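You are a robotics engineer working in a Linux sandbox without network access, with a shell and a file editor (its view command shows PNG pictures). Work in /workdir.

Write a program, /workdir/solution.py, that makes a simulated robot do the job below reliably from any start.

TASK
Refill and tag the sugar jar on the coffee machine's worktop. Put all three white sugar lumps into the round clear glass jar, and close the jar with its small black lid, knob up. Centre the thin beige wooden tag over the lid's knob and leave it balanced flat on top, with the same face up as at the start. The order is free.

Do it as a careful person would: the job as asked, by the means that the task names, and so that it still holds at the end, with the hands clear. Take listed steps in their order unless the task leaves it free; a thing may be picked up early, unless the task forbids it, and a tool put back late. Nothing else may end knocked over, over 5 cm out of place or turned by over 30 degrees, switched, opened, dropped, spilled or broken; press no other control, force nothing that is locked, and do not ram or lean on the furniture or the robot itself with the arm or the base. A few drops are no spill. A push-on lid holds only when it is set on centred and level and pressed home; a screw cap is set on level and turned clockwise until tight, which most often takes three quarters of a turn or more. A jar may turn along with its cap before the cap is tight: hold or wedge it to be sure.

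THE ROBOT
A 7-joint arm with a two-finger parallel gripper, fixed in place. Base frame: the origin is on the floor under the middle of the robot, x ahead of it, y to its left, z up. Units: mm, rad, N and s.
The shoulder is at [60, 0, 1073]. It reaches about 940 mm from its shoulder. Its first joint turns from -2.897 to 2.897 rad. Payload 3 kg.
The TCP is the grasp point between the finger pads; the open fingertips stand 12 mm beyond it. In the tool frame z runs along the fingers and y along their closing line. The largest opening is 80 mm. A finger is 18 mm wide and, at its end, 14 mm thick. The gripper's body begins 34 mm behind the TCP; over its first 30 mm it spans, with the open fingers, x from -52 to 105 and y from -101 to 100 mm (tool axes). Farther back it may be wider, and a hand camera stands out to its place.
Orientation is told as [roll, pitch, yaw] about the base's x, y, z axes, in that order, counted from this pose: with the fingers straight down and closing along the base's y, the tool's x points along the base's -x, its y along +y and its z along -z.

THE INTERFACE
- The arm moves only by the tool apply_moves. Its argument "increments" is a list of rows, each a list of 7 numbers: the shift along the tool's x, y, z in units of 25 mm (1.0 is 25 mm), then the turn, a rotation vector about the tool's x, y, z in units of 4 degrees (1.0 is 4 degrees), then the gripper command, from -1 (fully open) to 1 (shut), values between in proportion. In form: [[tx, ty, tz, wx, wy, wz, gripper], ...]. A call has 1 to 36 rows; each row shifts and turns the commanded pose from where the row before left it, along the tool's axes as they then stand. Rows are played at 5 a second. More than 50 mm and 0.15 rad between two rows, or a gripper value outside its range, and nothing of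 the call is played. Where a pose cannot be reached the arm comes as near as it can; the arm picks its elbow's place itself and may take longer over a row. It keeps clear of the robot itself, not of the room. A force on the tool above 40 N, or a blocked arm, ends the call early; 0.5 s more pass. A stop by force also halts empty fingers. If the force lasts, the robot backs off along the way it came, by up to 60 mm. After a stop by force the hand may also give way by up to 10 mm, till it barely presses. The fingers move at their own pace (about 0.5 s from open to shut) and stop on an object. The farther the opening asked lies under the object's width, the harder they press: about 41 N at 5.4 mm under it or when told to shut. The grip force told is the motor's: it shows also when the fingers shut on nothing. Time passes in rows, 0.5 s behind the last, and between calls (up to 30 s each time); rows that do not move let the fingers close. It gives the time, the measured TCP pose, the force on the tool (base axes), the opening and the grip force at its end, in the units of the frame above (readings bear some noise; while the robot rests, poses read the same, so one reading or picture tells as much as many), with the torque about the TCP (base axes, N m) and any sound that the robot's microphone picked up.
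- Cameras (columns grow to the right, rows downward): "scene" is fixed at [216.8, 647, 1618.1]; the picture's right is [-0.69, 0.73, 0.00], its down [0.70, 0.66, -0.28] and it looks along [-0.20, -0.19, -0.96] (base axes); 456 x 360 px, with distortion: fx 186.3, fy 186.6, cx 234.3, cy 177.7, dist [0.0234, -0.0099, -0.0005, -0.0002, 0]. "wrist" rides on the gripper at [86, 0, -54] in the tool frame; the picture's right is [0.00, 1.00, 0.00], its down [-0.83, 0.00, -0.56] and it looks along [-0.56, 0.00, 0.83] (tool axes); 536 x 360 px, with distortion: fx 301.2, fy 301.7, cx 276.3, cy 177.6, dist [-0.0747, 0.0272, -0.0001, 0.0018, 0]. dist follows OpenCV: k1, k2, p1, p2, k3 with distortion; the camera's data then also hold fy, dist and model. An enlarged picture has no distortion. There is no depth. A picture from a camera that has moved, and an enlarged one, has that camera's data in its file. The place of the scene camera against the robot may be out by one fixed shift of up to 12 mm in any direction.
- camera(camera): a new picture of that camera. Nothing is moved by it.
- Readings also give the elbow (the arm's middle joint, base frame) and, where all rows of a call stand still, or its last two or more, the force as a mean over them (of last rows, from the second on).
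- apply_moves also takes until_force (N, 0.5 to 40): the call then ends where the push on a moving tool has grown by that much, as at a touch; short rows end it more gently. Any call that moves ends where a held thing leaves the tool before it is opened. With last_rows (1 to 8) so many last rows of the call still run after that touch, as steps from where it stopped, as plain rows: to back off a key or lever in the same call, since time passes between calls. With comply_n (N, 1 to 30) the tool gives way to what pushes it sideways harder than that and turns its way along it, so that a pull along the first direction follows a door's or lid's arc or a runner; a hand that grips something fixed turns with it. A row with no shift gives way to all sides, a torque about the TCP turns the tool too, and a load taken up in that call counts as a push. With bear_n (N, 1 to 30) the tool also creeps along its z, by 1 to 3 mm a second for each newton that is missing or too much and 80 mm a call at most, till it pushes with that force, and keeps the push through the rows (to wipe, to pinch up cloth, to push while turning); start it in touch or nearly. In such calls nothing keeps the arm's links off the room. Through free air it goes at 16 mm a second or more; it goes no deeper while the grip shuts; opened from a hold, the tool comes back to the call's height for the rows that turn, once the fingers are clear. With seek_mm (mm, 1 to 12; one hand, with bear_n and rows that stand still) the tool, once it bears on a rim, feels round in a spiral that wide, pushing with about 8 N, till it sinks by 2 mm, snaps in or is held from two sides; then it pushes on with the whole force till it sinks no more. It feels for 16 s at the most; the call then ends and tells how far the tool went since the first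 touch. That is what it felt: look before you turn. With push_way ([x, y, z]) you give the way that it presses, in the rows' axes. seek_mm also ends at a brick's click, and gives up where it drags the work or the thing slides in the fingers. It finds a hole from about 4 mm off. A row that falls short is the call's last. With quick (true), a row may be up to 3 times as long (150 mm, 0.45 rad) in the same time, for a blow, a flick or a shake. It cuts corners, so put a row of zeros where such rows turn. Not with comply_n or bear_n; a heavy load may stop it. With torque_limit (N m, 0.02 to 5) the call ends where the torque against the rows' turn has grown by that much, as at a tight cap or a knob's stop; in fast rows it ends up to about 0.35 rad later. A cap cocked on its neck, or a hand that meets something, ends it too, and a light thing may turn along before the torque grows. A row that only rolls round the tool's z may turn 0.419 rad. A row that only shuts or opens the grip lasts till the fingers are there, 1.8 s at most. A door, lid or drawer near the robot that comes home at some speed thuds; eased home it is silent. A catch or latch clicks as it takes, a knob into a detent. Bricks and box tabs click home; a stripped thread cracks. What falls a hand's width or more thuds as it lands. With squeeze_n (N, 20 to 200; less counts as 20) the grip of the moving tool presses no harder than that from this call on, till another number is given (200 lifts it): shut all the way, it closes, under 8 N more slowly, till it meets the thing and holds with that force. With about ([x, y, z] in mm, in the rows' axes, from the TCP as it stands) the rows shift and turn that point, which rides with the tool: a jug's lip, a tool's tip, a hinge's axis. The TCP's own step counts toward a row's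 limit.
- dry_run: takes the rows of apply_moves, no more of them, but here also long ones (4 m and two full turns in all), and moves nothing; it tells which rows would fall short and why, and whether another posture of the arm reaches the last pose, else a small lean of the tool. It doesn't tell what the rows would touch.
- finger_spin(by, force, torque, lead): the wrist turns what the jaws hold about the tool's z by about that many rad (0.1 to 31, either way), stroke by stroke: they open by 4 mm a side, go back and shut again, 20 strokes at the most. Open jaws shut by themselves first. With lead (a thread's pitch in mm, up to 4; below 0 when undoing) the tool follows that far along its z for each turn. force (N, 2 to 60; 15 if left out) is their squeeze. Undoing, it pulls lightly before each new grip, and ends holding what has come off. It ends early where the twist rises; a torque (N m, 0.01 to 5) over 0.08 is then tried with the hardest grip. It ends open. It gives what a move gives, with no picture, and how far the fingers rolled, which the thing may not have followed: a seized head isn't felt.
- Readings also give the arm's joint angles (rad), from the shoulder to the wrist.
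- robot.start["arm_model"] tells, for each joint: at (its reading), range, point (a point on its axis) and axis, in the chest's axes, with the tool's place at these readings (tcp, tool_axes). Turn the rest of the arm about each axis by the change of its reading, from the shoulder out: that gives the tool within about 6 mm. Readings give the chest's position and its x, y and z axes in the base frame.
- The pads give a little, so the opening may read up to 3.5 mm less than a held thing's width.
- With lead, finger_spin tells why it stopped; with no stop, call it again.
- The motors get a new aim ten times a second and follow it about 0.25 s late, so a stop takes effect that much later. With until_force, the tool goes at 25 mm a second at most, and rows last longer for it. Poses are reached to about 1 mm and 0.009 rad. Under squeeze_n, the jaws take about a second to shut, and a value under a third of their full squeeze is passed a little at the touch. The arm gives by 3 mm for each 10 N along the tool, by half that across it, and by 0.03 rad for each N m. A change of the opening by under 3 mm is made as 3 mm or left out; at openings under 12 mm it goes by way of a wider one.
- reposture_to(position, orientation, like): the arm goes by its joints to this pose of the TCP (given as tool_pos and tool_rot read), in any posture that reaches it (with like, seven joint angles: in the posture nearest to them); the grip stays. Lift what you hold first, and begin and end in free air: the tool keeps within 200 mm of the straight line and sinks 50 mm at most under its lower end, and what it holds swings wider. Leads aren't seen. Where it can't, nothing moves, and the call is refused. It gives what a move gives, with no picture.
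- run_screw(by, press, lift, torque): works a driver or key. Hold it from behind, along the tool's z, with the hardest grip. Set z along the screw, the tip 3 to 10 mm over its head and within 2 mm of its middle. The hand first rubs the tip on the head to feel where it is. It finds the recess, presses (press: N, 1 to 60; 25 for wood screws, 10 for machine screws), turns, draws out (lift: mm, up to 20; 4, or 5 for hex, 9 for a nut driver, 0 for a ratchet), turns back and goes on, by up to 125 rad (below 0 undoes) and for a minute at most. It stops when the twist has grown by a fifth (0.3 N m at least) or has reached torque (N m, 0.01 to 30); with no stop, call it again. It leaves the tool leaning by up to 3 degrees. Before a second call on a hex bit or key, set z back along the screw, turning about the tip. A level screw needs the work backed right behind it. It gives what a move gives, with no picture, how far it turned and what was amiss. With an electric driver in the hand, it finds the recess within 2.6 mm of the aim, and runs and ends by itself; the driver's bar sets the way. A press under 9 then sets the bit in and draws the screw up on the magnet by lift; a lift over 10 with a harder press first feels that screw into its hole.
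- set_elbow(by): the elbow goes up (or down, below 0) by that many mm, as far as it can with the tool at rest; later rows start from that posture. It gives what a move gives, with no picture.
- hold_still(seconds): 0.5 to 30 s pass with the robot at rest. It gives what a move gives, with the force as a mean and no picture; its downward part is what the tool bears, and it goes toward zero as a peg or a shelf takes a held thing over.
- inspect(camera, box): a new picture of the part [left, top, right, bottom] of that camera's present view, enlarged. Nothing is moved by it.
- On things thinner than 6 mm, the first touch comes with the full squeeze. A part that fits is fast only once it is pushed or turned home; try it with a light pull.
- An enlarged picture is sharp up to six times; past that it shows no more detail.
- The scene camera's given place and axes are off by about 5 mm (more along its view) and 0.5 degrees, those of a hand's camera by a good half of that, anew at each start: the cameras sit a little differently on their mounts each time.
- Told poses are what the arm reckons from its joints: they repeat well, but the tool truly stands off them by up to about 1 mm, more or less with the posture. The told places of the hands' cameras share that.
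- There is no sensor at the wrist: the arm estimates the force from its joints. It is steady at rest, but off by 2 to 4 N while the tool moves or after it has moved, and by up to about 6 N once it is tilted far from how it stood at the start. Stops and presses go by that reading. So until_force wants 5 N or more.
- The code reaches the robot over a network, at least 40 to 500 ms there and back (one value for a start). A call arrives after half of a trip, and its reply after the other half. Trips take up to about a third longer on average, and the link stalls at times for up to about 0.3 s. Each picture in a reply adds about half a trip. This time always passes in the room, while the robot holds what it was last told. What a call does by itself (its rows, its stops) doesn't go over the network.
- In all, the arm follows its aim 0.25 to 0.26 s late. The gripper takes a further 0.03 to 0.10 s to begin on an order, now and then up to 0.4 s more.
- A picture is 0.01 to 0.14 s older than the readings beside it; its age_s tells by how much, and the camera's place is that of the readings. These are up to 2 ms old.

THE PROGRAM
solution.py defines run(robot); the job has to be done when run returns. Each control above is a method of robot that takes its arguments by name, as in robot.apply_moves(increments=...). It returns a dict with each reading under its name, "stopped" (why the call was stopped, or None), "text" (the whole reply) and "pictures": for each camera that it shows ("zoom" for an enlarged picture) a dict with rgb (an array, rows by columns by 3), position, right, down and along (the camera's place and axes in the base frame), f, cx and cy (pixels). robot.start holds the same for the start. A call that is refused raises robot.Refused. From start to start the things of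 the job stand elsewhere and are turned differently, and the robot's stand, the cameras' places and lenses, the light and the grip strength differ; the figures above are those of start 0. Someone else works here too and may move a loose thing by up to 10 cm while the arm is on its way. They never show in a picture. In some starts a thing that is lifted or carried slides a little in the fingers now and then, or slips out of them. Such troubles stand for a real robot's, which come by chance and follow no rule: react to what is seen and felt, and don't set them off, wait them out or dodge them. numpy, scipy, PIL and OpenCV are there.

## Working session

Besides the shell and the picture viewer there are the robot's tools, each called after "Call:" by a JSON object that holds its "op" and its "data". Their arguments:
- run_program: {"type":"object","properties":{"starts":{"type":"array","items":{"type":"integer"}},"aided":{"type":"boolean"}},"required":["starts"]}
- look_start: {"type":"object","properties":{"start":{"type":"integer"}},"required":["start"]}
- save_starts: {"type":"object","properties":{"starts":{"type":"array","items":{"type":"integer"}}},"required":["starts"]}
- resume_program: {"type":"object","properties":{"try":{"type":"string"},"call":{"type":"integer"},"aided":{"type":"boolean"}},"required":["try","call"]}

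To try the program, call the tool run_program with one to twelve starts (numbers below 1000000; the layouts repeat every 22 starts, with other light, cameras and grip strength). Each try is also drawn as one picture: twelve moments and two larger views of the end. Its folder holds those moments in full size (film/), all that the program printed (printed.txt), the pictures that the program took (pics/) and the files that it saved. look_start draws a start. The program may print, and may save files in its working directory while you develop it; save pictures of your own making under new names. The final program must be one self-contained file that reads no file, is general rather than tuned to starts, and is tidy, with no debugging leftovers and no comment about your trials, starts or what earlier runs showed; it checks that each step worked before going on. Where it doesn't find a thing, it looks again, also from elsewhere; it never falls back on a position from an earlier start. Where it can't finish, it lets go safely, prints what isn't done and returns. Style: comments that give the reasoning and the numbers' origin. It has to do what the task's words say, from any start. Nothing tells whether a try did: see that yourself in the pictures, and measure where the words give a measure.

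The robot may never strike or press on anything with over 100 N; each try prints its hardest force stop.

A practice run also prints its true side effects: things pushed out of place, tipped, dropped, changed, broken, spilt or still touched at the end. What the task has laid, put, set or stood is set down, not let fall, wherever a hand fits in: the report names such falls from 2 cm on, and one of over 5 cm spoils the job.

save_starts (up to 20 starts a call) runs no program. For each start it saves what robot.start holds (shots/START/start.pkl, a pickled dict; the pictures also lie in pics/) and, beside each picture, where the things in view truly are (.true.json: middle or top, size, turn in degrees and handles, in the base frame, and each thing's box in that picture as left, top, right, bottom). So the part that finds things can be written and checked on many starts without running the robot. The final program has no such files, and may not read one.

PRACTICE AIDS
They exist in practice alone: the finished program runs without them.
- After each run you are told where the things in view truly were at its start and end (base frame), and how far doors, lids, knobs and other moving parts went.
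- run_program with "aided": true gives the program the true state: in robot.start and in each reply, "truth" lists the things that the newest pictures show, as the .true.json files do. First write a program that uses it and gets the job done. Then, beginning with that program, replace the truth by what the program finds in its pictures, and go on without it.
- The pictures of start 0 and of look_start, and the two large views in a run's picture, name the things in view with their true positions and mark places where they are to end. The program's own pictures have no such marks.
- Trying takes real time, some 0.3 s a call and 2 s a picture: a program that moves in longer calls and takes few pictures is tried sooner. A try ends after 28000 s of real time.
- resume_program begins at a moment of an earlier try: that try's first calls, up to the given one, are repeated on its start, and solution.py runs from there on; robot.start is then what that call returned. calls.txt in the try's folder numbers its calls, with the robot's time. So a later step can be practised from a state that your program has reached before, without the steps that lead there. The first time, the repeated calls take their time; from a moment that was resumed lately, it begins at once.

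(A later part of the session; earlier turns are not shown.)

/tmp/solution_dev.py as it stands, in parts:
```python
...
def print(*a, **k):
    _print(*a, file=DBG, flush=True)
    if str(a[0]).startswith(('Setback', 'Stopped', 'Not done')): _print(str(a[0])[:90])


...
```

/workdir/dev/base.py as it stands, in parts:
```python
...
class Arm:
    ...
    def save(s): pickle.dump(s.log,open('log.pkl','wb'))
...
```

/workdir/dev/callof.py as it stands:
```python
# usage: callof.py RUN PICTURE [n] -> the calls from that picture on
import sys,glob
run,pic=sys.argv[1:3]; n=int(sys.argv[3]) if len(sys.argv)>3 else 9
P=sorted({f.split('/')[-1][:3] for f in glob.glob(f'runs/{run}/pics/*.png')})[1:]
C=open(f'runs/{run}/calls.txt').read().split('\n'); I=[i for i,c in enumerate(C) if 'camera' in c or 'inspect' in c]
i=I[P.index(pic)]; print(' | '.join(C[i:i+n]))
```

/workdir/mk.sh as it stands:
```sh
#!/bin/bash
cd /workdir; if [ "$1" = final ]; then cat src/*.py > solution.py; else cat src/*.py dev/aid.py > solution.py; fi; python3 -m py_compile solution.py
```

View /workdir/runs/049_start160/film.png

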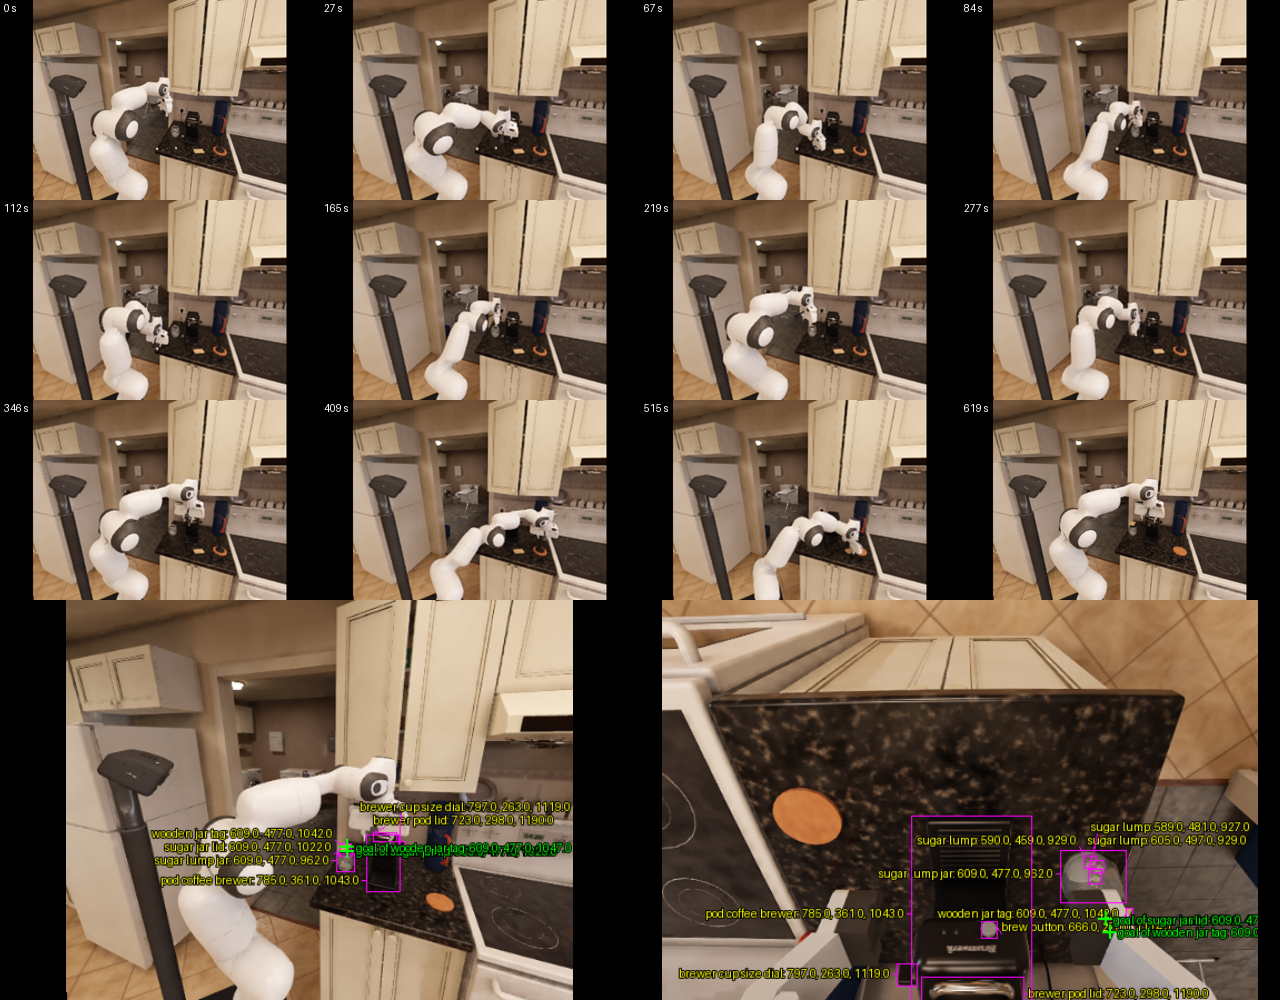

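Call:
{"op": "run_program", "data": {"starts": [168,169,170,171,172,173,174,175,176,177,178,179]}}

```text
start 168: the program ran to its end; ended at 441 s after 247 calls; force stops 0; side effects: none; picture: runs/050_start168/film.png
truly, at the start (base frame, mm): sugar lump middle [183.0, 541.0, 921.0], turned 99.0 degrees; sugar lump jar middle [131.0, 616.0, 962.0], turned 21.0 degrees; sugar lump middle [489.0, 258.0, 921.0], turned 141.0 degrees; sugar jar lid middle [573.0, 347.0, 941.0], turned -45.0 degrees; wooden jar tag middle [421.0, 374.0, 917.0], turned 164.0 degrees
truly, at the end (base frame, mm): sugar lump middle [140.0, 614.0, 929.0], turned 50.0 degrees; sugar lump jar middle [131.0, 616.0, 962.0], turned 22.0 degrees; sugar lump middle [128.0, 592.0, 927.0], turned 105.0 degrees; sugar lump middle [107.0, 613.0, 927.0], turned 141.0 degrees; sugar jar lid middle [131.0, 617.0, 1022.0], turned -45.0 degrees; wooden jar tag middle [130.0, 616.0, 1042.0], turned 45.0 degrees; brew button middle [383.0, 553.0, 1114.0], slid to -0.0 (shut 0.0, open 3.0); brewer pod lid middle [439.0, 581.0, 1190.0], turned to -0.0 degrees (shut 0.0, open 85.0); brewer cup size dial middle [514.0, 546.0, 1119.0], turned to 0.0 degrees (shut 0.0, open 90.0); pod coffee brewer middle [502.0, 644.0, 1043.0], turned -45.0 degrees
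truly, parts that move: brew button slides from 0 (shut) to 3 (open) mm: -0 at the start, -0 to -0 on the way, -0 at the end; brewer pod lid turns from 0 (shut) to 85 (open) degrees: -0 at the start, -0 to -0 on the way, -0 at the end; brewer cup size dial turns from 0 (shut) to 90 (open) degrees: 0 at the start, 0 to 0 on the way, 0 at the end; coffee corner cupboard left door turns from 0 (shut) to 100 (open) degrees: 0 at the start, 0 to 0 on the way, 0 at the end; coffee corner cupboard right door turns from 0 (shut) to 100 (open) degrees: 0 at the start, 0 to 0 on the way, 0 at the end

start 169: the program ran to its end; ended at 516 s after 292 calls; force stops 0; side effects: none; picture: runs/050_start169/film.png
truly, at the start (base frame, mm): sugar lump middle [427.0, 597.0, 921.0], turned 139.0 degrees; sugar lump jar middle [374.0, 695.0, 962.0], turned 105.0 degrees; sugar lump middle [586.0, 421.0, 921.0], turned -175.0 degrees; sugar lump middle [591.0, 299.0, 921.0], turned -73.0 degrees; sugar jar lid middle [679.0, 382.0, 941.0], turned -45.0 degrees; wooden jar tag middle [502.0, 378.0, 917.0], turned -139.0 degrees; brew button middle [489.0, 588.0, 1114.0], slid to -0.0 (shut 0.0, open 3.0)
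truly, at the end (base frame, mm): sugar lump middle [366.0, 687.0, 927.0], turned -56.0 degrees; sugar lump jar middle [374.0, 695.0, 962.0], turned 105.0 degrees; sugar lump middle [387.0, 716.0, 929.0], turned 37.0 degrees; sugar lump middle [384.0, 711.0, 943.0], turned -45.0 degrees; sugar jar lid middle [372.0, 695.0, 1022.0], turned -105.0 degrees; wooden jar tag middle [372.0, 695.0, 1042.0], turned 0.0 degrees; brew button middle [489.0, 588.0, 1114.0], slid to -0.0 (shut 0.0, open 3.0); brewer pod lid middle [546.0, 617.0, 1190.0], turned to -0.0 degrees (shut 0.0, open 85.0); brewer cup size dial middle [620.0, 582.0, 1119.0], turned to 0.0 degrees (shut 0.0, open 90.0); pod coffee brewer middle [608.0, 679.0, 1043.0], turned -45.0 degrees
truly, parts that move: brew button slides from 0 (shut) to 3 (open) mm: -0 at the start, -0 to -0 on the way, -0 at the end; brewer pod lid turns from 0 (shut) to 85 (open) degrees: -0 at the start, -0 to -0 on the way, -0 at the end; brewer cup size dial turns from 0 (shut) to 90 (open) degrees: 0 at the start, 0 to 0 on the way, 0 at the end; coffee corner cupboard right door turns from 0 (shut) to 100 (open) degrees: 0 at the start, 0 to 0 on the way, 0 at the end; range front left knob turns from 0 (shut) to 270 (open) degrees: 0 at the start, 0 to 0 on the way, 0 at the end; range back left knob turns from 0 (shut) to 270 (open) degrees: 0 at the start, 0 to 0 on the way, 0 at the end
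Setback: the arm stopped in row 35: the held thing left the tool; the commanded pose is now the measured one.
Setback: the arm stopped in row 4: the held thing left the tool; the commanded pose is now the measured one.

start 170: the program ran to its end; ended at 446 s after 249 calls; force stops 0; side effects: none; picture: runs/050_start170/film.png
truly, at the start (base frame, mm): sugar lump middle [344.0, 475.0, 921.0], turned -86.0 degrees; sugar lump jar middle [334.0, 664.0, 962.0], turned -12.0 degrees; sugar lump middle [519.0, 307.0, 921.0], turned -45.0 degrees; sugar jar lid middle [714.0, 346.0, 941.0], turned -45.0 degrees; wooden jar tag middle [578.0, 285.0, 917.0], turned -145.0 degrees; brew button middle [524.0, 552.0, 1114.0], slid to -0.0 (shut 0.0, open 3.0); brewer pod lid middle [581.0, 581.0, 1190.0], turned to -0.0 degrees (shut 0.0, open 85.0)
truly, at the end (base frame, mm): sugar lump middle [335.0, 665.0, 927.0], turned -45.0 degrees; sugar lump jar middle [334.0, 665.0, 962.0], turned -12.0 degrees; sugar lump middle [343.0, 692.0, 929.0], turned -85.0 degrees; sugar lump middle [339.0, 665.0, 939.0], turned -137.0 degrees; sugar jar lid middle [334.0, 666.0, 1022.0], turned -45.0 degrees; wooden jar tag middle [333.0, 666.0, 1042.0], turned 45.0 degrees; brew button middle [524.0, 552.0, 1114.0], slid to -0.0 (shut 0.0, open 3.0); brewer pod lid middle [581.0, 581.0, 1190.0], turned to -0.0 degrees (shut 0.0, open 85.0); brewer cup size dial middle [656.0, 546.0, 1119.0], turned to 0.0 degrees (shut 0.0, open 90.0); pod coffee brewer middle [643.0, 643.0, 1043.0], turned -45.0 degrees
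truly, parts that move: brew button slides from 0 (shut) to 3 (open) mm: -0 at the start, -0 to -0 on the way, -0 at the end; brewer pod lid turns from 0 (shut) to 85 (open) degrees: -0 at the start, -0 to -0 on the way, -0 at the end; brewer cup size dial turns from 0 (shut) to 90 (open) degrees: 0 at the start, 0 to 0 on the way, 0 at the end; coffee corner cupboard left door turns from 0 (shut) to 100 (open) degrees: 0 at the start, 0 to 0 on the way, 0 at the end; coffee corner cupboard right door turns from 0 (shut) to 100 (open) degrees: 0 at the start, 0 to 0 on the way, 0 at the end; range front left knob turns from 0 (shut) to 270 (open) degrees: 0 at the start, 0 to 0 on the way, 0 at the end; range back left knob turns from 0 (shut) to 270 (open) degrees: 0 at the start, 0 to 0 on the way, 0 at the end
Setback: the tag is no longer where it was.

start 171: the program ran to its end; ended at 417 s after 233 calls; force stops 0; side effects: none; picture: runs/050_start171/film.png
truly, at the start (base frame, mm): sugar lump middle [400.0, 455.0, 921.0], turned -47.0 degrees; sugar lump jar middle [219.0, 619.0, 962.0], turned 64.0 degrees; sugar lump middle [380.0, 689.0, 921.0], turned 156.0 degrees; sugar lump middle [445.0, 323.0, 921.0], turned -151.0 degrees; sugar jar lid middle [643.0, 346.0, 941.0], turned -45.0 degrees; wooden jar tag middle [546.0, 407.0, 917.0], turned -144.0 degrees; brew button middle [453.0, 552.0, 1114.0], slid to -0.0 (shut 0.0, open 3.0)
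truly, at the end (base frame, mm): sugar lump middle [239.0, 638.0, 927.0], turned -41.0 degrees; sugar lump jar middle [219.0, 620.0, 962.0], turned 62.0 degrees; sugar lump middle [218.0, 618.0, 927.0], turned -129.0 degrees; sugar lump middle [205.0, 644.0, 929.0], turned 119.0 degrees; sugar jar lid middle [217.0, 619.0, 1022.0], turned -44.0 degrees; wooden jar tag middle [218.0, 619.0, 1042.0], turned -135.0 degrees; brew button middle [453.0, 552.0, 1114.0], slid to -0.0 (shut 0.0, open 3.0); brewer pod lid middle [510.0, 581.0, 1190.0], turned to -0.0 degrees (shut 0.0, open 85.0); brewer cup size dial middle [585.0, 546.0, 1119.0], turned to 0.0 degrees (shut 0.0, open 90.0); pod coffee brewer middle [573.0, 643.0, 1043.0], turned -45.0 degrees
truly, parts that move: brew button slides from 0 (shut) to 3 (open) mm: -0 at the start, -0 to -0 on the way, -0 at the end; brewer pod lid turns from 0 (shut) to 85 (open) degrees: -0 at the start, -0 to -0 on the way, -0 at the end; brewer cup size dial turns from 0 (shut) to 90 (open) degrees: 0 at the start, 0 to 0 on the way, 0 at the end; coffee corner cupboard right door turns from 0 (shut) to 100 (open) degrees: 0 at the start, 0 to 0 on the way, 0 at the end; range front left knob turns from 0 (shut) to 270 (open) degrees: 0 at the start, 0 to 0 on the way, 0 at the end; range back left knob turns from 0 (shut) to 270 (open) degrees: 0 at the start, 0 to 0 on the way, 0 at the end

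start 172: the program ran to its end; ended at 427 s after 230 calls; force stops 0; side effects: none; picture: runs/050_start172/film.png
truly, at the start (base frame, mm): sugar lump middle [440.0, 328.0, 921.0], turned 104.0 degrees; sugar lump jar middle [267.0, 611.0, 962.0], turned 98.0 degrees; sugar lump middle [313.0, 469.0, 921.0], turned 36.0 degrees; sugar lump middle [409.0, 344.0, 921.0], turned 119.0 degrees; sugar jar lid middle [643.0, 347.0, 941.0], turned -45.0 degrees; wooden jar tag middle [417.0, 430.0, 917.0], turned -48.0 degrees; brew button middle [453.0, 553.0, 1114.0], slid to -0.0 (shut 0.0, open 3.0)
truly, at the end (base frame, mm): sugar lump middle [268.0, 610.0, 939.0], turned 136.0 degrees; sugar lump jar middle [268.0, 611.0, 962.0], turned 97.0 degrees; sugar lump middle [267.0, 611.0, 927.0], turned -46.0 degrees; sugar lump middle [279.0, 631.0, 929.0], turned -84.0 degrees; sugar jar lid middle [267.0, 610.0, 1022.0], turned -46.0 degrees; wooden jar tag middle [266.0, 610.0, 1042.0], turned -135.0 degrees; brew button middle [453.0, 553.0, 1114.0], slid to -0.0 (shut 0.0, open 3.0); brewer pod lid middle [510.0, 581.0, 1190.0], turned to -0.0 degrees (shut 0.0, open 85.0); brewer cup size dial middle [585.0, 546.0, 1119.0], turned to 0.0 degrees (shut 0.0, open 90.0); pod coffee brewer middle [573.0, 644.0, 1043.0], turned -45.0 degrees
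truly, parts that move: brew button slides from 0 (shut) to 3 (open) mm: -0 at the start, -0 to -0 on the way, -0 at the end; brewer pod lid turns from 0 (shut) to 85 (open) degrees: -0 at the start, -0 to -0 on the way, -0 at the end; brewer cup size dial turns from 0 (shut) to 90 (open) degrees: 0 at the start, 0 to 0 on the way, 0 at the end; coffee corner cupboard right door turns from 0 (shut) to 100 (open) degrees: 0 at the start, 0 to 0 on the way, 0 at the end

start 173: the program ran to its end; ended at 1096 s after 582 calls; force stops 0; side effects: wooden jar tag tipped; wooden jar tag on the floor; picture: runs/050_start173/film.png
truly, at the start (base frame, mm): sugar lump middle [389.0, 421.0, 921.0], turned -136.0 degrees; sugar lump jar middle [322.0, 708.0, 962.0], turned -93.0 degrees; sugar lump middle [396.0, 496.0, 921.0], turned -33.0 degrees; sugar jar lid middle [643.0, 346.0, 941.0], turned -45.0 degrees; wooden jar tag middle [485.0, 389.0, 917.0], turned -7.0 degrees; brewer pod lid middle [510.0, 581.0, 1190.0], turned to -0.0 degrees (shut 0.0, open 85.0)
truly, at the end (base frame, mm): brewer pod lid middle [510.0, 581.0, 1190.0], turned to -0.0 degrees (shut 0.0, open 85.0); cork coaster middle [643.0, 346.0, 919.0], turned -45.0 degrees; pod coffee brewer middle [573.0, 643.0, 1043.0], turned -45.0 degrees; water pitcher middle [856.0, 540.0, 1100.0], turned -25.0 degrees; brewer water tank middle [642.0, 713.0, 1033.0], turned -45.0 degrees
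truly, parts that move: brewer pod lid turns from 0 (shut) to 85 (open) degrees: -0 at the start, -0 to -0 on the way, -0 at the end; brewer cup size dial turns from 0 (shut) to 90 (open) degrees: 0 at the start, 0 to 0 on the way, 0 at the end; brew button slides from 0 (shut) to 3 (open) mm: -0 at the start, -0 to -0 on the way, -0 at the end; coffee corner cupboard left door turns from 0 (shut) to 100 (open) degrees: 0 at the start, 0 to 0 on the way, 0 at the end; range front left knob turns from 0 (shut) to 270 (open) degrees: 0 at the start, 0 to 0 on the way, 0 at the end; coffee corner cupboard right door turns from 0 (shut) to 100 (open) degrees: 0 at the start, 0 to 0 on the way, 0 at the end
Setback: the arm stopped in row 6: the held thing left the tool; the commanded pose is now the measured one.
Setback: the tag is no longer where it was.
Setback: the hand's way is no longer clear.
Setback: the arm stopped in row 20: the held thing left the tool; the commanded pose is now the measured one.
Setback: the tag isn't to be seen.
Setback: the hand finds no room at the tag.
Setback: the tag isn't to be seen.
Setback: the tag isn't to be seen.
Setback: the tag isn't to be seen.
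Setback: the tag isn't to be seen.
Setback: the tag isn't to be seen.
Setback: the tag isn't to be seen.
Not done: the tag isn't on the knob.

start 174: the program ran to its end; ended at 431 s after 226 calls; force stops 0; side effects: none; picture: runs/050_start174/film.png
truly, at the start (base frame, mm): sugar lump middle [321.0, 588.0, 921.0], turned -28.0 degrees; sugar lump jar middle [194.0, 588.0, 962.0], turned -149.0 degrees; sugar lump middle [374.0, 514.0, 921.0], turned -132.0 degrees; sugar lump middle [286.0, 468.0, 921.0], turned 91.0 degrees; sugar jar lid middle [608.0, 382.0, 941.0], turned -45.0 degrees; wooden jar tag middle [450.0, 317.0, 917.0], turned 163.0 degrees; brew button middle [418.0, 588.0, 1114.0], slid to -0.0 (shut 0.0, open 3.0); brewer pod lid middle [475.0, 616.0, 1190.0], turned to -0.0 degrees (shut 0.0, open 85.0); cork coaster middle [608.0, 382.0, 919.0], turned -45.0 degrees; pod coffee brewer middle [537.0, 679.0, 1043.0], turned -45.0 degrees
truly, at the end (base frame, mm): sugar lump middle [195.0, 584.0, 927.0], turned -126.0 degrees; sugar lump jar middle [195.0, 588.0, 962.0], turned -150.0 degrees; sugar lump middle [222.0, 592.0, 931.0], turned -43.0 degrees; sugar lump middle [184.0, 611.0, 929.0], turned -132.0 degrees; sugar jar lid middle [195.0, 588.0, 1022.0], turned -45.0 degrees; wooden jar tag middle [195.0, 588.0, 1042.0], turned 45.0 degrees; brew button middle [418.0, 588.0, 1114.0], slid to -0.0 (shut 0.0, open 3.0); brewer pod lid middle [475.0, 616.0, 1190.0], turned to -0.0 degrees (shut 0.0, open 85.0); brewer cup size dial middle [550.0, 581.0, 1119.0], turned to 0.0 degrees (shut 0.0, open 90.0); pod coffee brewer middle [537.0, 679.0, 1043.0], turned -45.0 degrees
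truly, parts that move: brew button slides from 0 (shut) to 3 (open) mm: -0 at the start, -0 to -0 on the way, -0 at the end; brewer pod lid turns from 0 (shut) to 85 (open) degrees: -0 at the start, -0 to -0 on the way, -0 at the end; brewer cup size dial turns from 0 (shut) to 90 (open) degrees: 0 at the start, 0 to 0 on the way, 0 at the end; coffee corner cupboard left door turns from 0 (shut) to 100 (open) degrees: 0 at the start, 0 to 0 on the way, 0 at the end

start 175: the program ran to its end; ended at 501 s after 278 calls; force stops 0; side effects: none; picture: runs/050_start175/film.png
truly, at the start (base frame, mm): sugar lump middle [411.0, 286.0, 921.0], turned -131.0 degrees; sugar lump jar middle [301.0, 628.0, 962.0], turned -3.0 degrees; sugar lump middle [563.0, 474.0, 921.0], turned -171.0 degrees; sugar jar lid middle [608.0, 311.0, 941.0], turned -45.0 degrees; wooden jar tag middle [513.0, 379.0, 917.0], turned -154.0 degrees; brewer cup size dial middle [550.0, 511.0, 1119.0], turned to 0.0 degrees (shut 0.0, open 90.0); brewer pod lid middle [475.0, 546.0, 1190.0], turned to -0.0 degrees (shut 0.0, open 85.0); cork coaster middle [608.0, 311.0, 919.0], turned -45.0 degrees
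truly, at the end (base frame, mm): sugar lump middle [315.0, 621.0, 929.0], turned 117.0 degrees; sugar lump jar middle [302.0, 629.0, 962.0], turned -2.0 degrees; sugar lump middle [297.0, 632.0, 927.0], turned -152.0 degrees; sugar lump middle [317.0, 646.0, 929.0], turned -125.0 degrees; sugar jar lid middle [302.0, 628.0, 1022.0], turned -90.0 degrees; wooden jar tag middle [302.0, 628.0, 1042.0], turned 0.0 degrees; brew button middle [418.0, 517.0, 1114.0], slid to -0.0 (shut 0.0, open 3.0); brewer pod lid middle [475.0, 546.0, 1190.0], turned to -0.0 degrees (shut 0.0, open 85.0); brewer cup size dial middle [550.0, 511.0, 1119.0], turned to 0.0 degrees (shut 0.0, open 90.0); pod coffee brewer middle [537.0, 608.0, 1043.0], turned -45.0 degrees
truly, parts that move: brewer cup size dial turns from 0 (shut) to 90 (open) degrees: 0 at the start, 0 to 0 on the way, 0 at the end; brewer pod lid turns from 0 (shut) to 85 (open) degrees: -0 at the start, -0 to -0 on the way, -0 at the end; brew button slides from 0 (shut) to 3 (open) mm: -0 at the start, -0 to -0 on the way, -0 at the end; range front left knob turns from 0 (shut) to 270 (open) degrees: 0 at the start, 0 to 0 on the way, 0 at the end; coffee corner cupboard right door turns from 0 (shut) to 100 (open) degrees: 0 at the start, 0 to 0 on the way, 0 at the end; range back left knob turns from 0 (shut) to 270 (open) degrees: 0 at the start, 0 to 0 on the way, 0 at the end
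Setback: the arm stopped in row 11: the held thing left the tool; the commanded pose is now the measured one.

start 176: the program ran to its end; ended at 598 s after 290 calls; force stops 0; side effects: none; picture: runs/050_start176/film.png
truly, at the start (base frame, mm): sugar lump middle [228.0, 568.0, 921.0], turned 118.0 degrees; sugar lump jar middle [274.0, 669.0, 962.0], turned -162.0 degrees; sugar lump middle [496.0, 405.0, 921.0], turned -25.0 degrees; sugar lump middle [536.0, 177.0, 921.0], turned -48.0 degrees; sugar jar lid middle [608.0, 311.0, 941.0], turned -45.0 degrees; wooden jar tag middle [456.0, 330.0, 917.0], turned -105.0 degrees; brew button middle [418.0, 517.0, 1114.0], slid to -0.0 (shut 0.0, open 3.0); brewer pod lid middle [475.0, 546.0, 1190.0], turned to -0.0 degrees (shut 0.0, open 85.0); brewer cup size dial middle [550.0, 511.0, 1119.0], turned to 0.0 degrees (shut 0.0, open 90.0)
truly, at the end (base frame, mm): sugar lump middle [276.0, 668.0, 927.0], turned 136.0 degrees; sugar lump jar middle [274.0, 669.0, 962.0], turned -162.0 degrees; sugar lump middle [252.0, 661.0, 927.0], turned 59.0 degrees; sugar lump middle [300.0, 670.0, 929.0], turned -116.0 degrees; sugar jar lid middle [274.0, 669.0, 1022.0], turned -45.0 degrees; wooden jar tag middle [274.0, 669.0, 1042.0], turned -135.0 degrees; brew button middle [418.0, 517.0, 1114.0], slid to -0.0 (shut 0.0, open 3.0); brewer pod lid middle [475.0, 546.0, 1190.0], turned to -0.0 degrees (shut 0.0, open 85.0); brewer cup size dial middle [550.0, 511.0, 1119.0], turned to 0.0 degrees (shut 0.0, open 90.0); pod coffee brewer middle [537.0, 608.0, 1043.0], turned -45.0 degrees
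truly, parts that move: brew button slides from 0 (shut) to 3 (open) mm: -0 at the start, -0 to -0 on the way, -0 at the end; brewer pod lid turns from 0 (shut) to 85 (open) degrees: -0 at the start, -0 to -0 on the way, -0 at the end; brewer cup size dial turns from 0 (shut) to 90 (open) degrees: 0 at the start, 0 to 0 on the way, 0 at the end; coffee corner cupboard right door turns from 0 (shut) to 100 (open) degrees: 0 at the start, 0 to 0 on the way, 0 at the end
Setback: the arm stopped in row 17: the held thing left the tool; the commanded pose is now the measured one.

start 177: the program ran to its end; ended at 439 s after 241 calls; force stops 0; side effects: none; picture: runs/050_start177/film.png
truly, at the start (base frame, mm): sugar lump middle [173.0, 700.0, 921.0], turned -77.0 degrees; sugar lump jar middle [204.0, 599.0, 962.0], turned -176.0 degrees; sugar lump middle [298.0, 659.0, 921.0], turned 64.0 degrees; sugar lump middle [321.0, 451.0, 921.0], turned -120.0 degrees; sugar jar lid middle [573.0, 346.0, 941.0], turned -45.0 degrees; wooden jar tag middle [408.0, 405.0, 917.0], turned 86.0 degrees; brew button middle [383.0, 552.0, 1114.0], slid to -0.0 (shut 0.0, open 3.0); brewer pod lid middle [440.0, 581.0, 1190.0], turned to -0.0 degrees (shut 0.0, open 85.0); brewer cup size dial middle [515.0, 546.0, 1119.0], turned to 0.0 degrees (shut 0.0, open 90.0); pod coffee brewer middle [502.0, 643.0, 1043.0], turned -45.0 degrees; cork coaster middle [573.0, 346.0, 919.0], turned -45.0 degrees
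truly, at the end (base frame, mm): sugar lump middle [203.0, 598.0, 927.0], turned 45.0 degrees; sugar lump jar middle [204.0, 599.0, 962.0], turned -177.0 degrees; sugar lump middle [199.0, 575.0, 929.0], turned 155.0 degrees; sugar lump middle [179.0, 592.0, 929.0], turned 0.0 degrees; sugar jar lid middle [205.0, 599.0, 1022.0], turned -45.0 degrees; wooden jar tag middle [205.0, 599.0, 1042.0], turned 45.0 degrees; brew button middle [383.0, 552.0, 1114.0], slid to -0.0 (shut 0.0, open 3.0); brewer pod lid middle [440.0, 581.0, 1190.0], turned to -0.0 degrees (shut 0.0, open 85.0); brewer cup size dial middle [515.0, 546.0, 1119.0], turned to 0.0 degrees (shut 0.0, open 90.0); pod coffee brewer middle [502.0, 643.0, 1043.0], turned -45.0 degrees
truly, parts that move: brew button slides from 0 (shut) to 3 (open) mm: -0 at the start, -0 to -0 on the way, -0 at the end; brewer pod lid turns from 0 (shut) to 85 (open) degrees: -0 at the start, -0 to -0 on the way, -0 at the end; brewer cup size dial turns from 0 (shut) to 90 (open) degrees: 0 at the start, 0 to 0 on the way, 0 at the end

start 178: the program ran to its end; ended at 433 s after 244 calls; force stops 0; side effects: none; picture: runs/050_start178/film.png
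truly, at the start (base frame, mm): sugar lump middle [597.0, 5.0, 921.0], turned -9.0 degrees; sugar lump jar middle [575.0, 201.0, 962.0], turned 4.0 degrees; sugar lump middle [548.0, -21.0, 921.0], turned 45.0 degrees; sugar lump middle [763.0, -150.0, 921.0], turned 70.0 degrees; sugar jar lid middle [650.0, -260.0, 941.0], turned -90.0 degrees; wooden jar tag middle [500.0, -149.0, 917.0], turned -82.0 degrees
truly, at the end (base frame, mm): sugar lump middle [555.0, 208.0, 929.0], turned 48.0 degrees; sugar lump jar middle [576.0, 201.0, 962.0], turned 5.0 degrees; sugar lump middle [568.0, 178.0, 929.0], turned -132.0 degrees; sugar lump middle [600.0, 201.0, 927.0], turned 131.0 degrees; sugar jar lid middle [575.0, 201.0, 1022.0], turned -86.0 degrees; wooden jar tag middle [575.0, 201.0, 1042.0], turned 180.0 degrees; brew button middle [661.0, 20.0, 1114.0], slid to -0.0 (shut 0.0, open 3.0); brewer pod lid middle [722.0, 0.0, 1190.0], turned to -0.0 degrees (shut 0.0, open 85.0); brewer cup size dial middle [750.0, -78.0, 1119.0], turned to 0.0 degrees (shut 0.0, open 90.0); pod coffee brewer middle [810.0, 0.0, 1043.0], turned -90.0 degrees
truly, parts that move: brew button slides from 0 (shut) to 3 (open) mm: -0 at the start, -0 to -0 on the way, -0 at the end; brewer pod lid turns from 0 (shut) to 85 (open) degrees: -0 at the start, -0 to -0 on the way, -0 at the end; brewer cup size dial turns from 0 (shut) to 90 (open) degrees: 0 at the start, 0 to 0 on the way, 0 at the end; coffee corner cupboard right door turns from 0 (shut) to 100 (open) degrees: 0 at the start, 0 to 0 on the way, 0 at the end

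start 179: the program ran to its end; ended at 394 s after 236 calls; force stops 0; side effects: none; picture: runs/050_start179/film.png
truly, at the start (base frame, mm): sugar lump middle [404.0, 672.0, 921.0], turned -46.0 degrees; sugar lump jar middle [347.0, 507.0, 962.0], turned 57.0 degrees; sugar lump middle [479.0, 334.0, 921.0], turned 117.0 degrees; sugar lump middle [460.0, 289.0, 921.0], turned 74.0 degrees; sugar jar lid middle [679.0, 311.0, 941.0], turned -45.0 degrees; wooden jar tag middle [547.0, 244.0, 917.0], turned -180.0 degrees; cork coaster middle [679.0, 311.0, 919.0], turned -45.0 degrees; brew button middle [489.0, 517.0, 1114.0], slid to -0.0 (shut 0.0, open 3.0); brewer pod lid middle [546.0, 546.0, 1190.0], turned to -0.0 degrees (shut 0.0, open 85.0)
truly, at the end (base frame, mm): sugar lump middle [327.0, 492.0, 927.0], turned -28.0 degrees; sugar lump jar middle [348.0, 507.0, 962.0], turned 58.0 degrees; sugar lump middle [348.0, 507.0, 927.0], turned 135.0 degrees; sugar lump middle [327.0, 519.0, 929.0], turned 33.0 degrees; sugar jar lid middle [347.0, 507.0, 1022.0], turned -45.0 degrees; wooden jar tag middle [347.0, 507.0, 1042.0], turned 44.0 degrees; brew button middle [489.0, 517.0, 1114.0], slid to -0.0 (shut 0.0, open 3.0); brewer pod lid middle [546.0, 546.0, 1190.0], turned to -0.0 degrees (shut 0.0, open 85.0); brewer cup size dial middle [621.0, 511.0, 1119.0], turned to 0.0 degrees (shut 0.0, open 90.0); pod coffee brewer middle [608.0, 608.0, 1043.0], turned -45.0 degrees
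truly, parts that move: brew button slides from 0 (shut) to 3 (open) mm: -0 at the start, -0 to -0 on the way, -0 at the end; brewer pod lid turns from 0 (shut) to 85 (open) degrees: -0 at the start, -0 to -0 on the way, -0 at the end; brewer cup size dial turns from 0 (shut) to 90 (open) degrees: 0 at the start, 0 to 0 on the way, 0 at the end; coffee corner cupboard right door turns from 0 (shut) to 100 (open) degrees: 0 at the start, 0 to 0 on the way, 0 at the end
```

```bash
cd /workdir && cat > dev/mont.py <<'EOF'
import glob,sys
from PIL import Image, ImageDraw
run,a,b=sys.argv[1],int(sys.argv[2]),int(sys.argv[3])
P=[p for p in sorted(glob.glob(f'runs/{run}/pics/*_wrist.png')) if a<=int(p.split('/')[-1][:3])<=b]
W=6; w,h=290,195
im=Image.new('RGB',(W*w,((len(P)+W-1)//W)*h))
for i,p in enumerate(P):
    t=Image.open(p).convert('RGB').resize((w,h)); ImageDraw.Draw(t).text((3,3),p.split('/')[-1][:3],fill=(0,255,0)); im.paste(t,(i%W*w,i//W*h))
im.save('/tmp/m.png'); print(len(P))
EOF
python3 dev/mont.py 050_start173 185 400
```

```text
28
```

View /tmp/m.png

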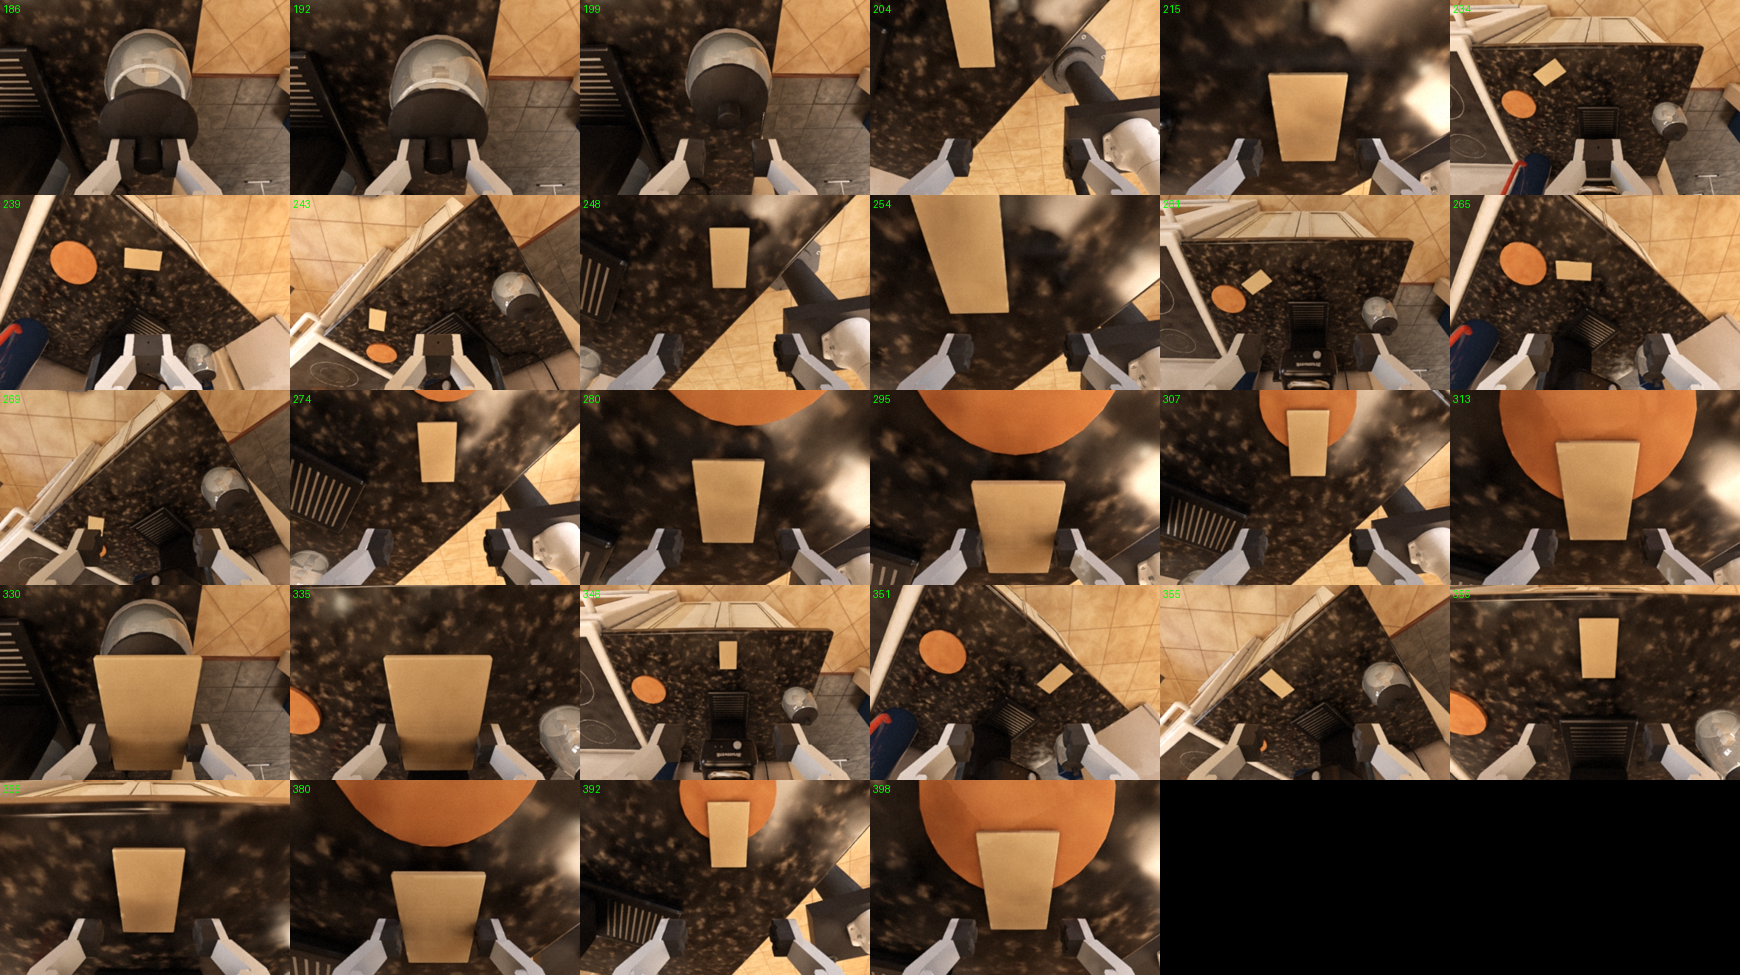

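```bash
cd /workdir && python3 dev/mont.py 050_start173 399 475; python3 dev/callof.py 050_start173 313 24; echo; python3 dev/callof.py 050_start173 398 22; cat runs/050_start173/pics/330_wrist.json
```

```text
14
272 486.0 s camera | 273 487.1 s apply_moves | 274 488.3 s hold_still | 275 489.1 s apply_moves | 276 490.2 s hold_still | 277 491.9 s apply_moves | 278 493.0 s hold_still | 279 493.9 s apply_moves | 280 495.0 s hold_still | 281 498.7 s apply_moves | 282 500.9 s apply_moves | 283 502.3 s apply_moves | 284 507.9 s apply_moves | 285 515.9 s apply_moves | 286 517.4 s apply_moves | 287 518.5 s hold_still | 288 518.6 s camera | 289 520.1 s hold_still | 290 526.5 s apply_moves | 291 527.6 s hold_still | 292 527.8 s camera | 293 533.4 s apply_moves | 294 534.6 s hold_still | 295 535.4 s apply_moves

352 636.3 s camera | 353 637.5 s apply_moves | 354 638.6 s hold_still | 355 639.5 s apply_moves | 356 640.6 s hold_still | 357 642.2 s apply_moves | 358 643.4 s hold_still | 359 644.4 s apply_moves | 360 645.5 s hold_still | 361 648.6 s apply_moves | 362 651.0 s apply_moves | 363 652.5 s apply_moves | 364 665.7 s apply_moves | 365 666.9 s hold_still | 366 667.0 s dry_run | 367 671.7 s apply_moves | 368 672.8 s hold_still | 369 673.1 s camera | 370 673.3 s dry_run | 371 675.7 s apply_moves | 372 676.9 s hold_still | 373 677.0 s camera
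{"position": [269.0, 658.4, 1125.9], "right": [-0.7064, 0.7078, -0.0021], "down": [0.5832, 0.5838, 0.5649], "along": [0.4011, 0.3978, -0.8251], "f": 301.2, "cx": 276.3, "cy": 177.6, "fy": 301.7, "dist": [-0.0747, 0.0272, -0.0001, 0.0018, 0], "model": "radial", "age_s": 0.032}
```

View /tmp/m.png

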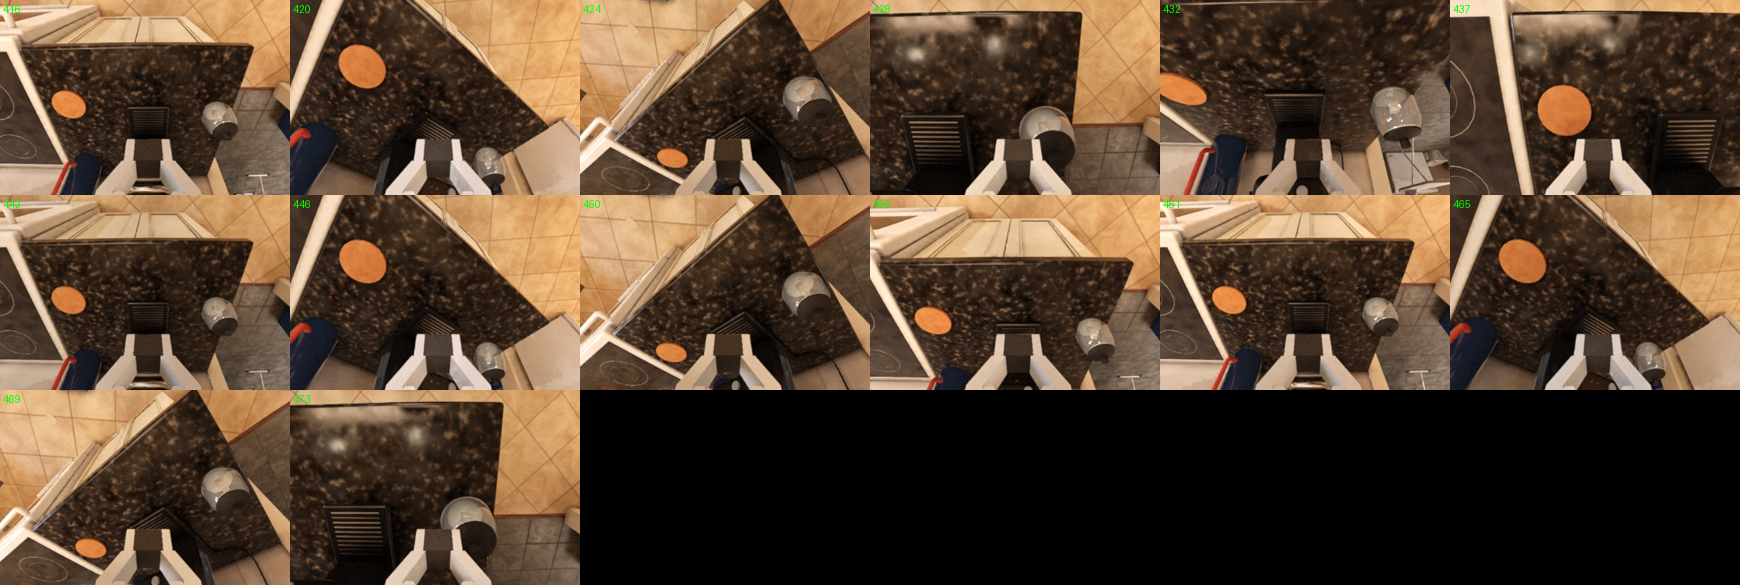

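```bash
cd /workdir && cp solution.py /tmp/sol_before.py && ./mk.sh final && cmp solution.py /tmp/sol_before.py && echo same_as_before; cmp solution.py runs/050_start179/solution.py && echo same_as_run050; wc -l solution.py src/*.py; ls runs | tail -20
```

```text
same_as_before
same_as_run050
  1958 solution.py
    49 src/a_head.py
   196 src/b_geom.py
   201 src/c_plan.py
    97 src/d_arm.py
   530 src/e_see.py
   885 src/f_job.py
  3916 total
049_start160
049_start161
049_start162
049_start163
049_start164
049_start165
049_start166
049_start167
050_start168
050_start169
050_start170
050_start171
050_start172
050_start173
050_start174
050_start175
050_start176
050_start177
050_start178
050_start179
```

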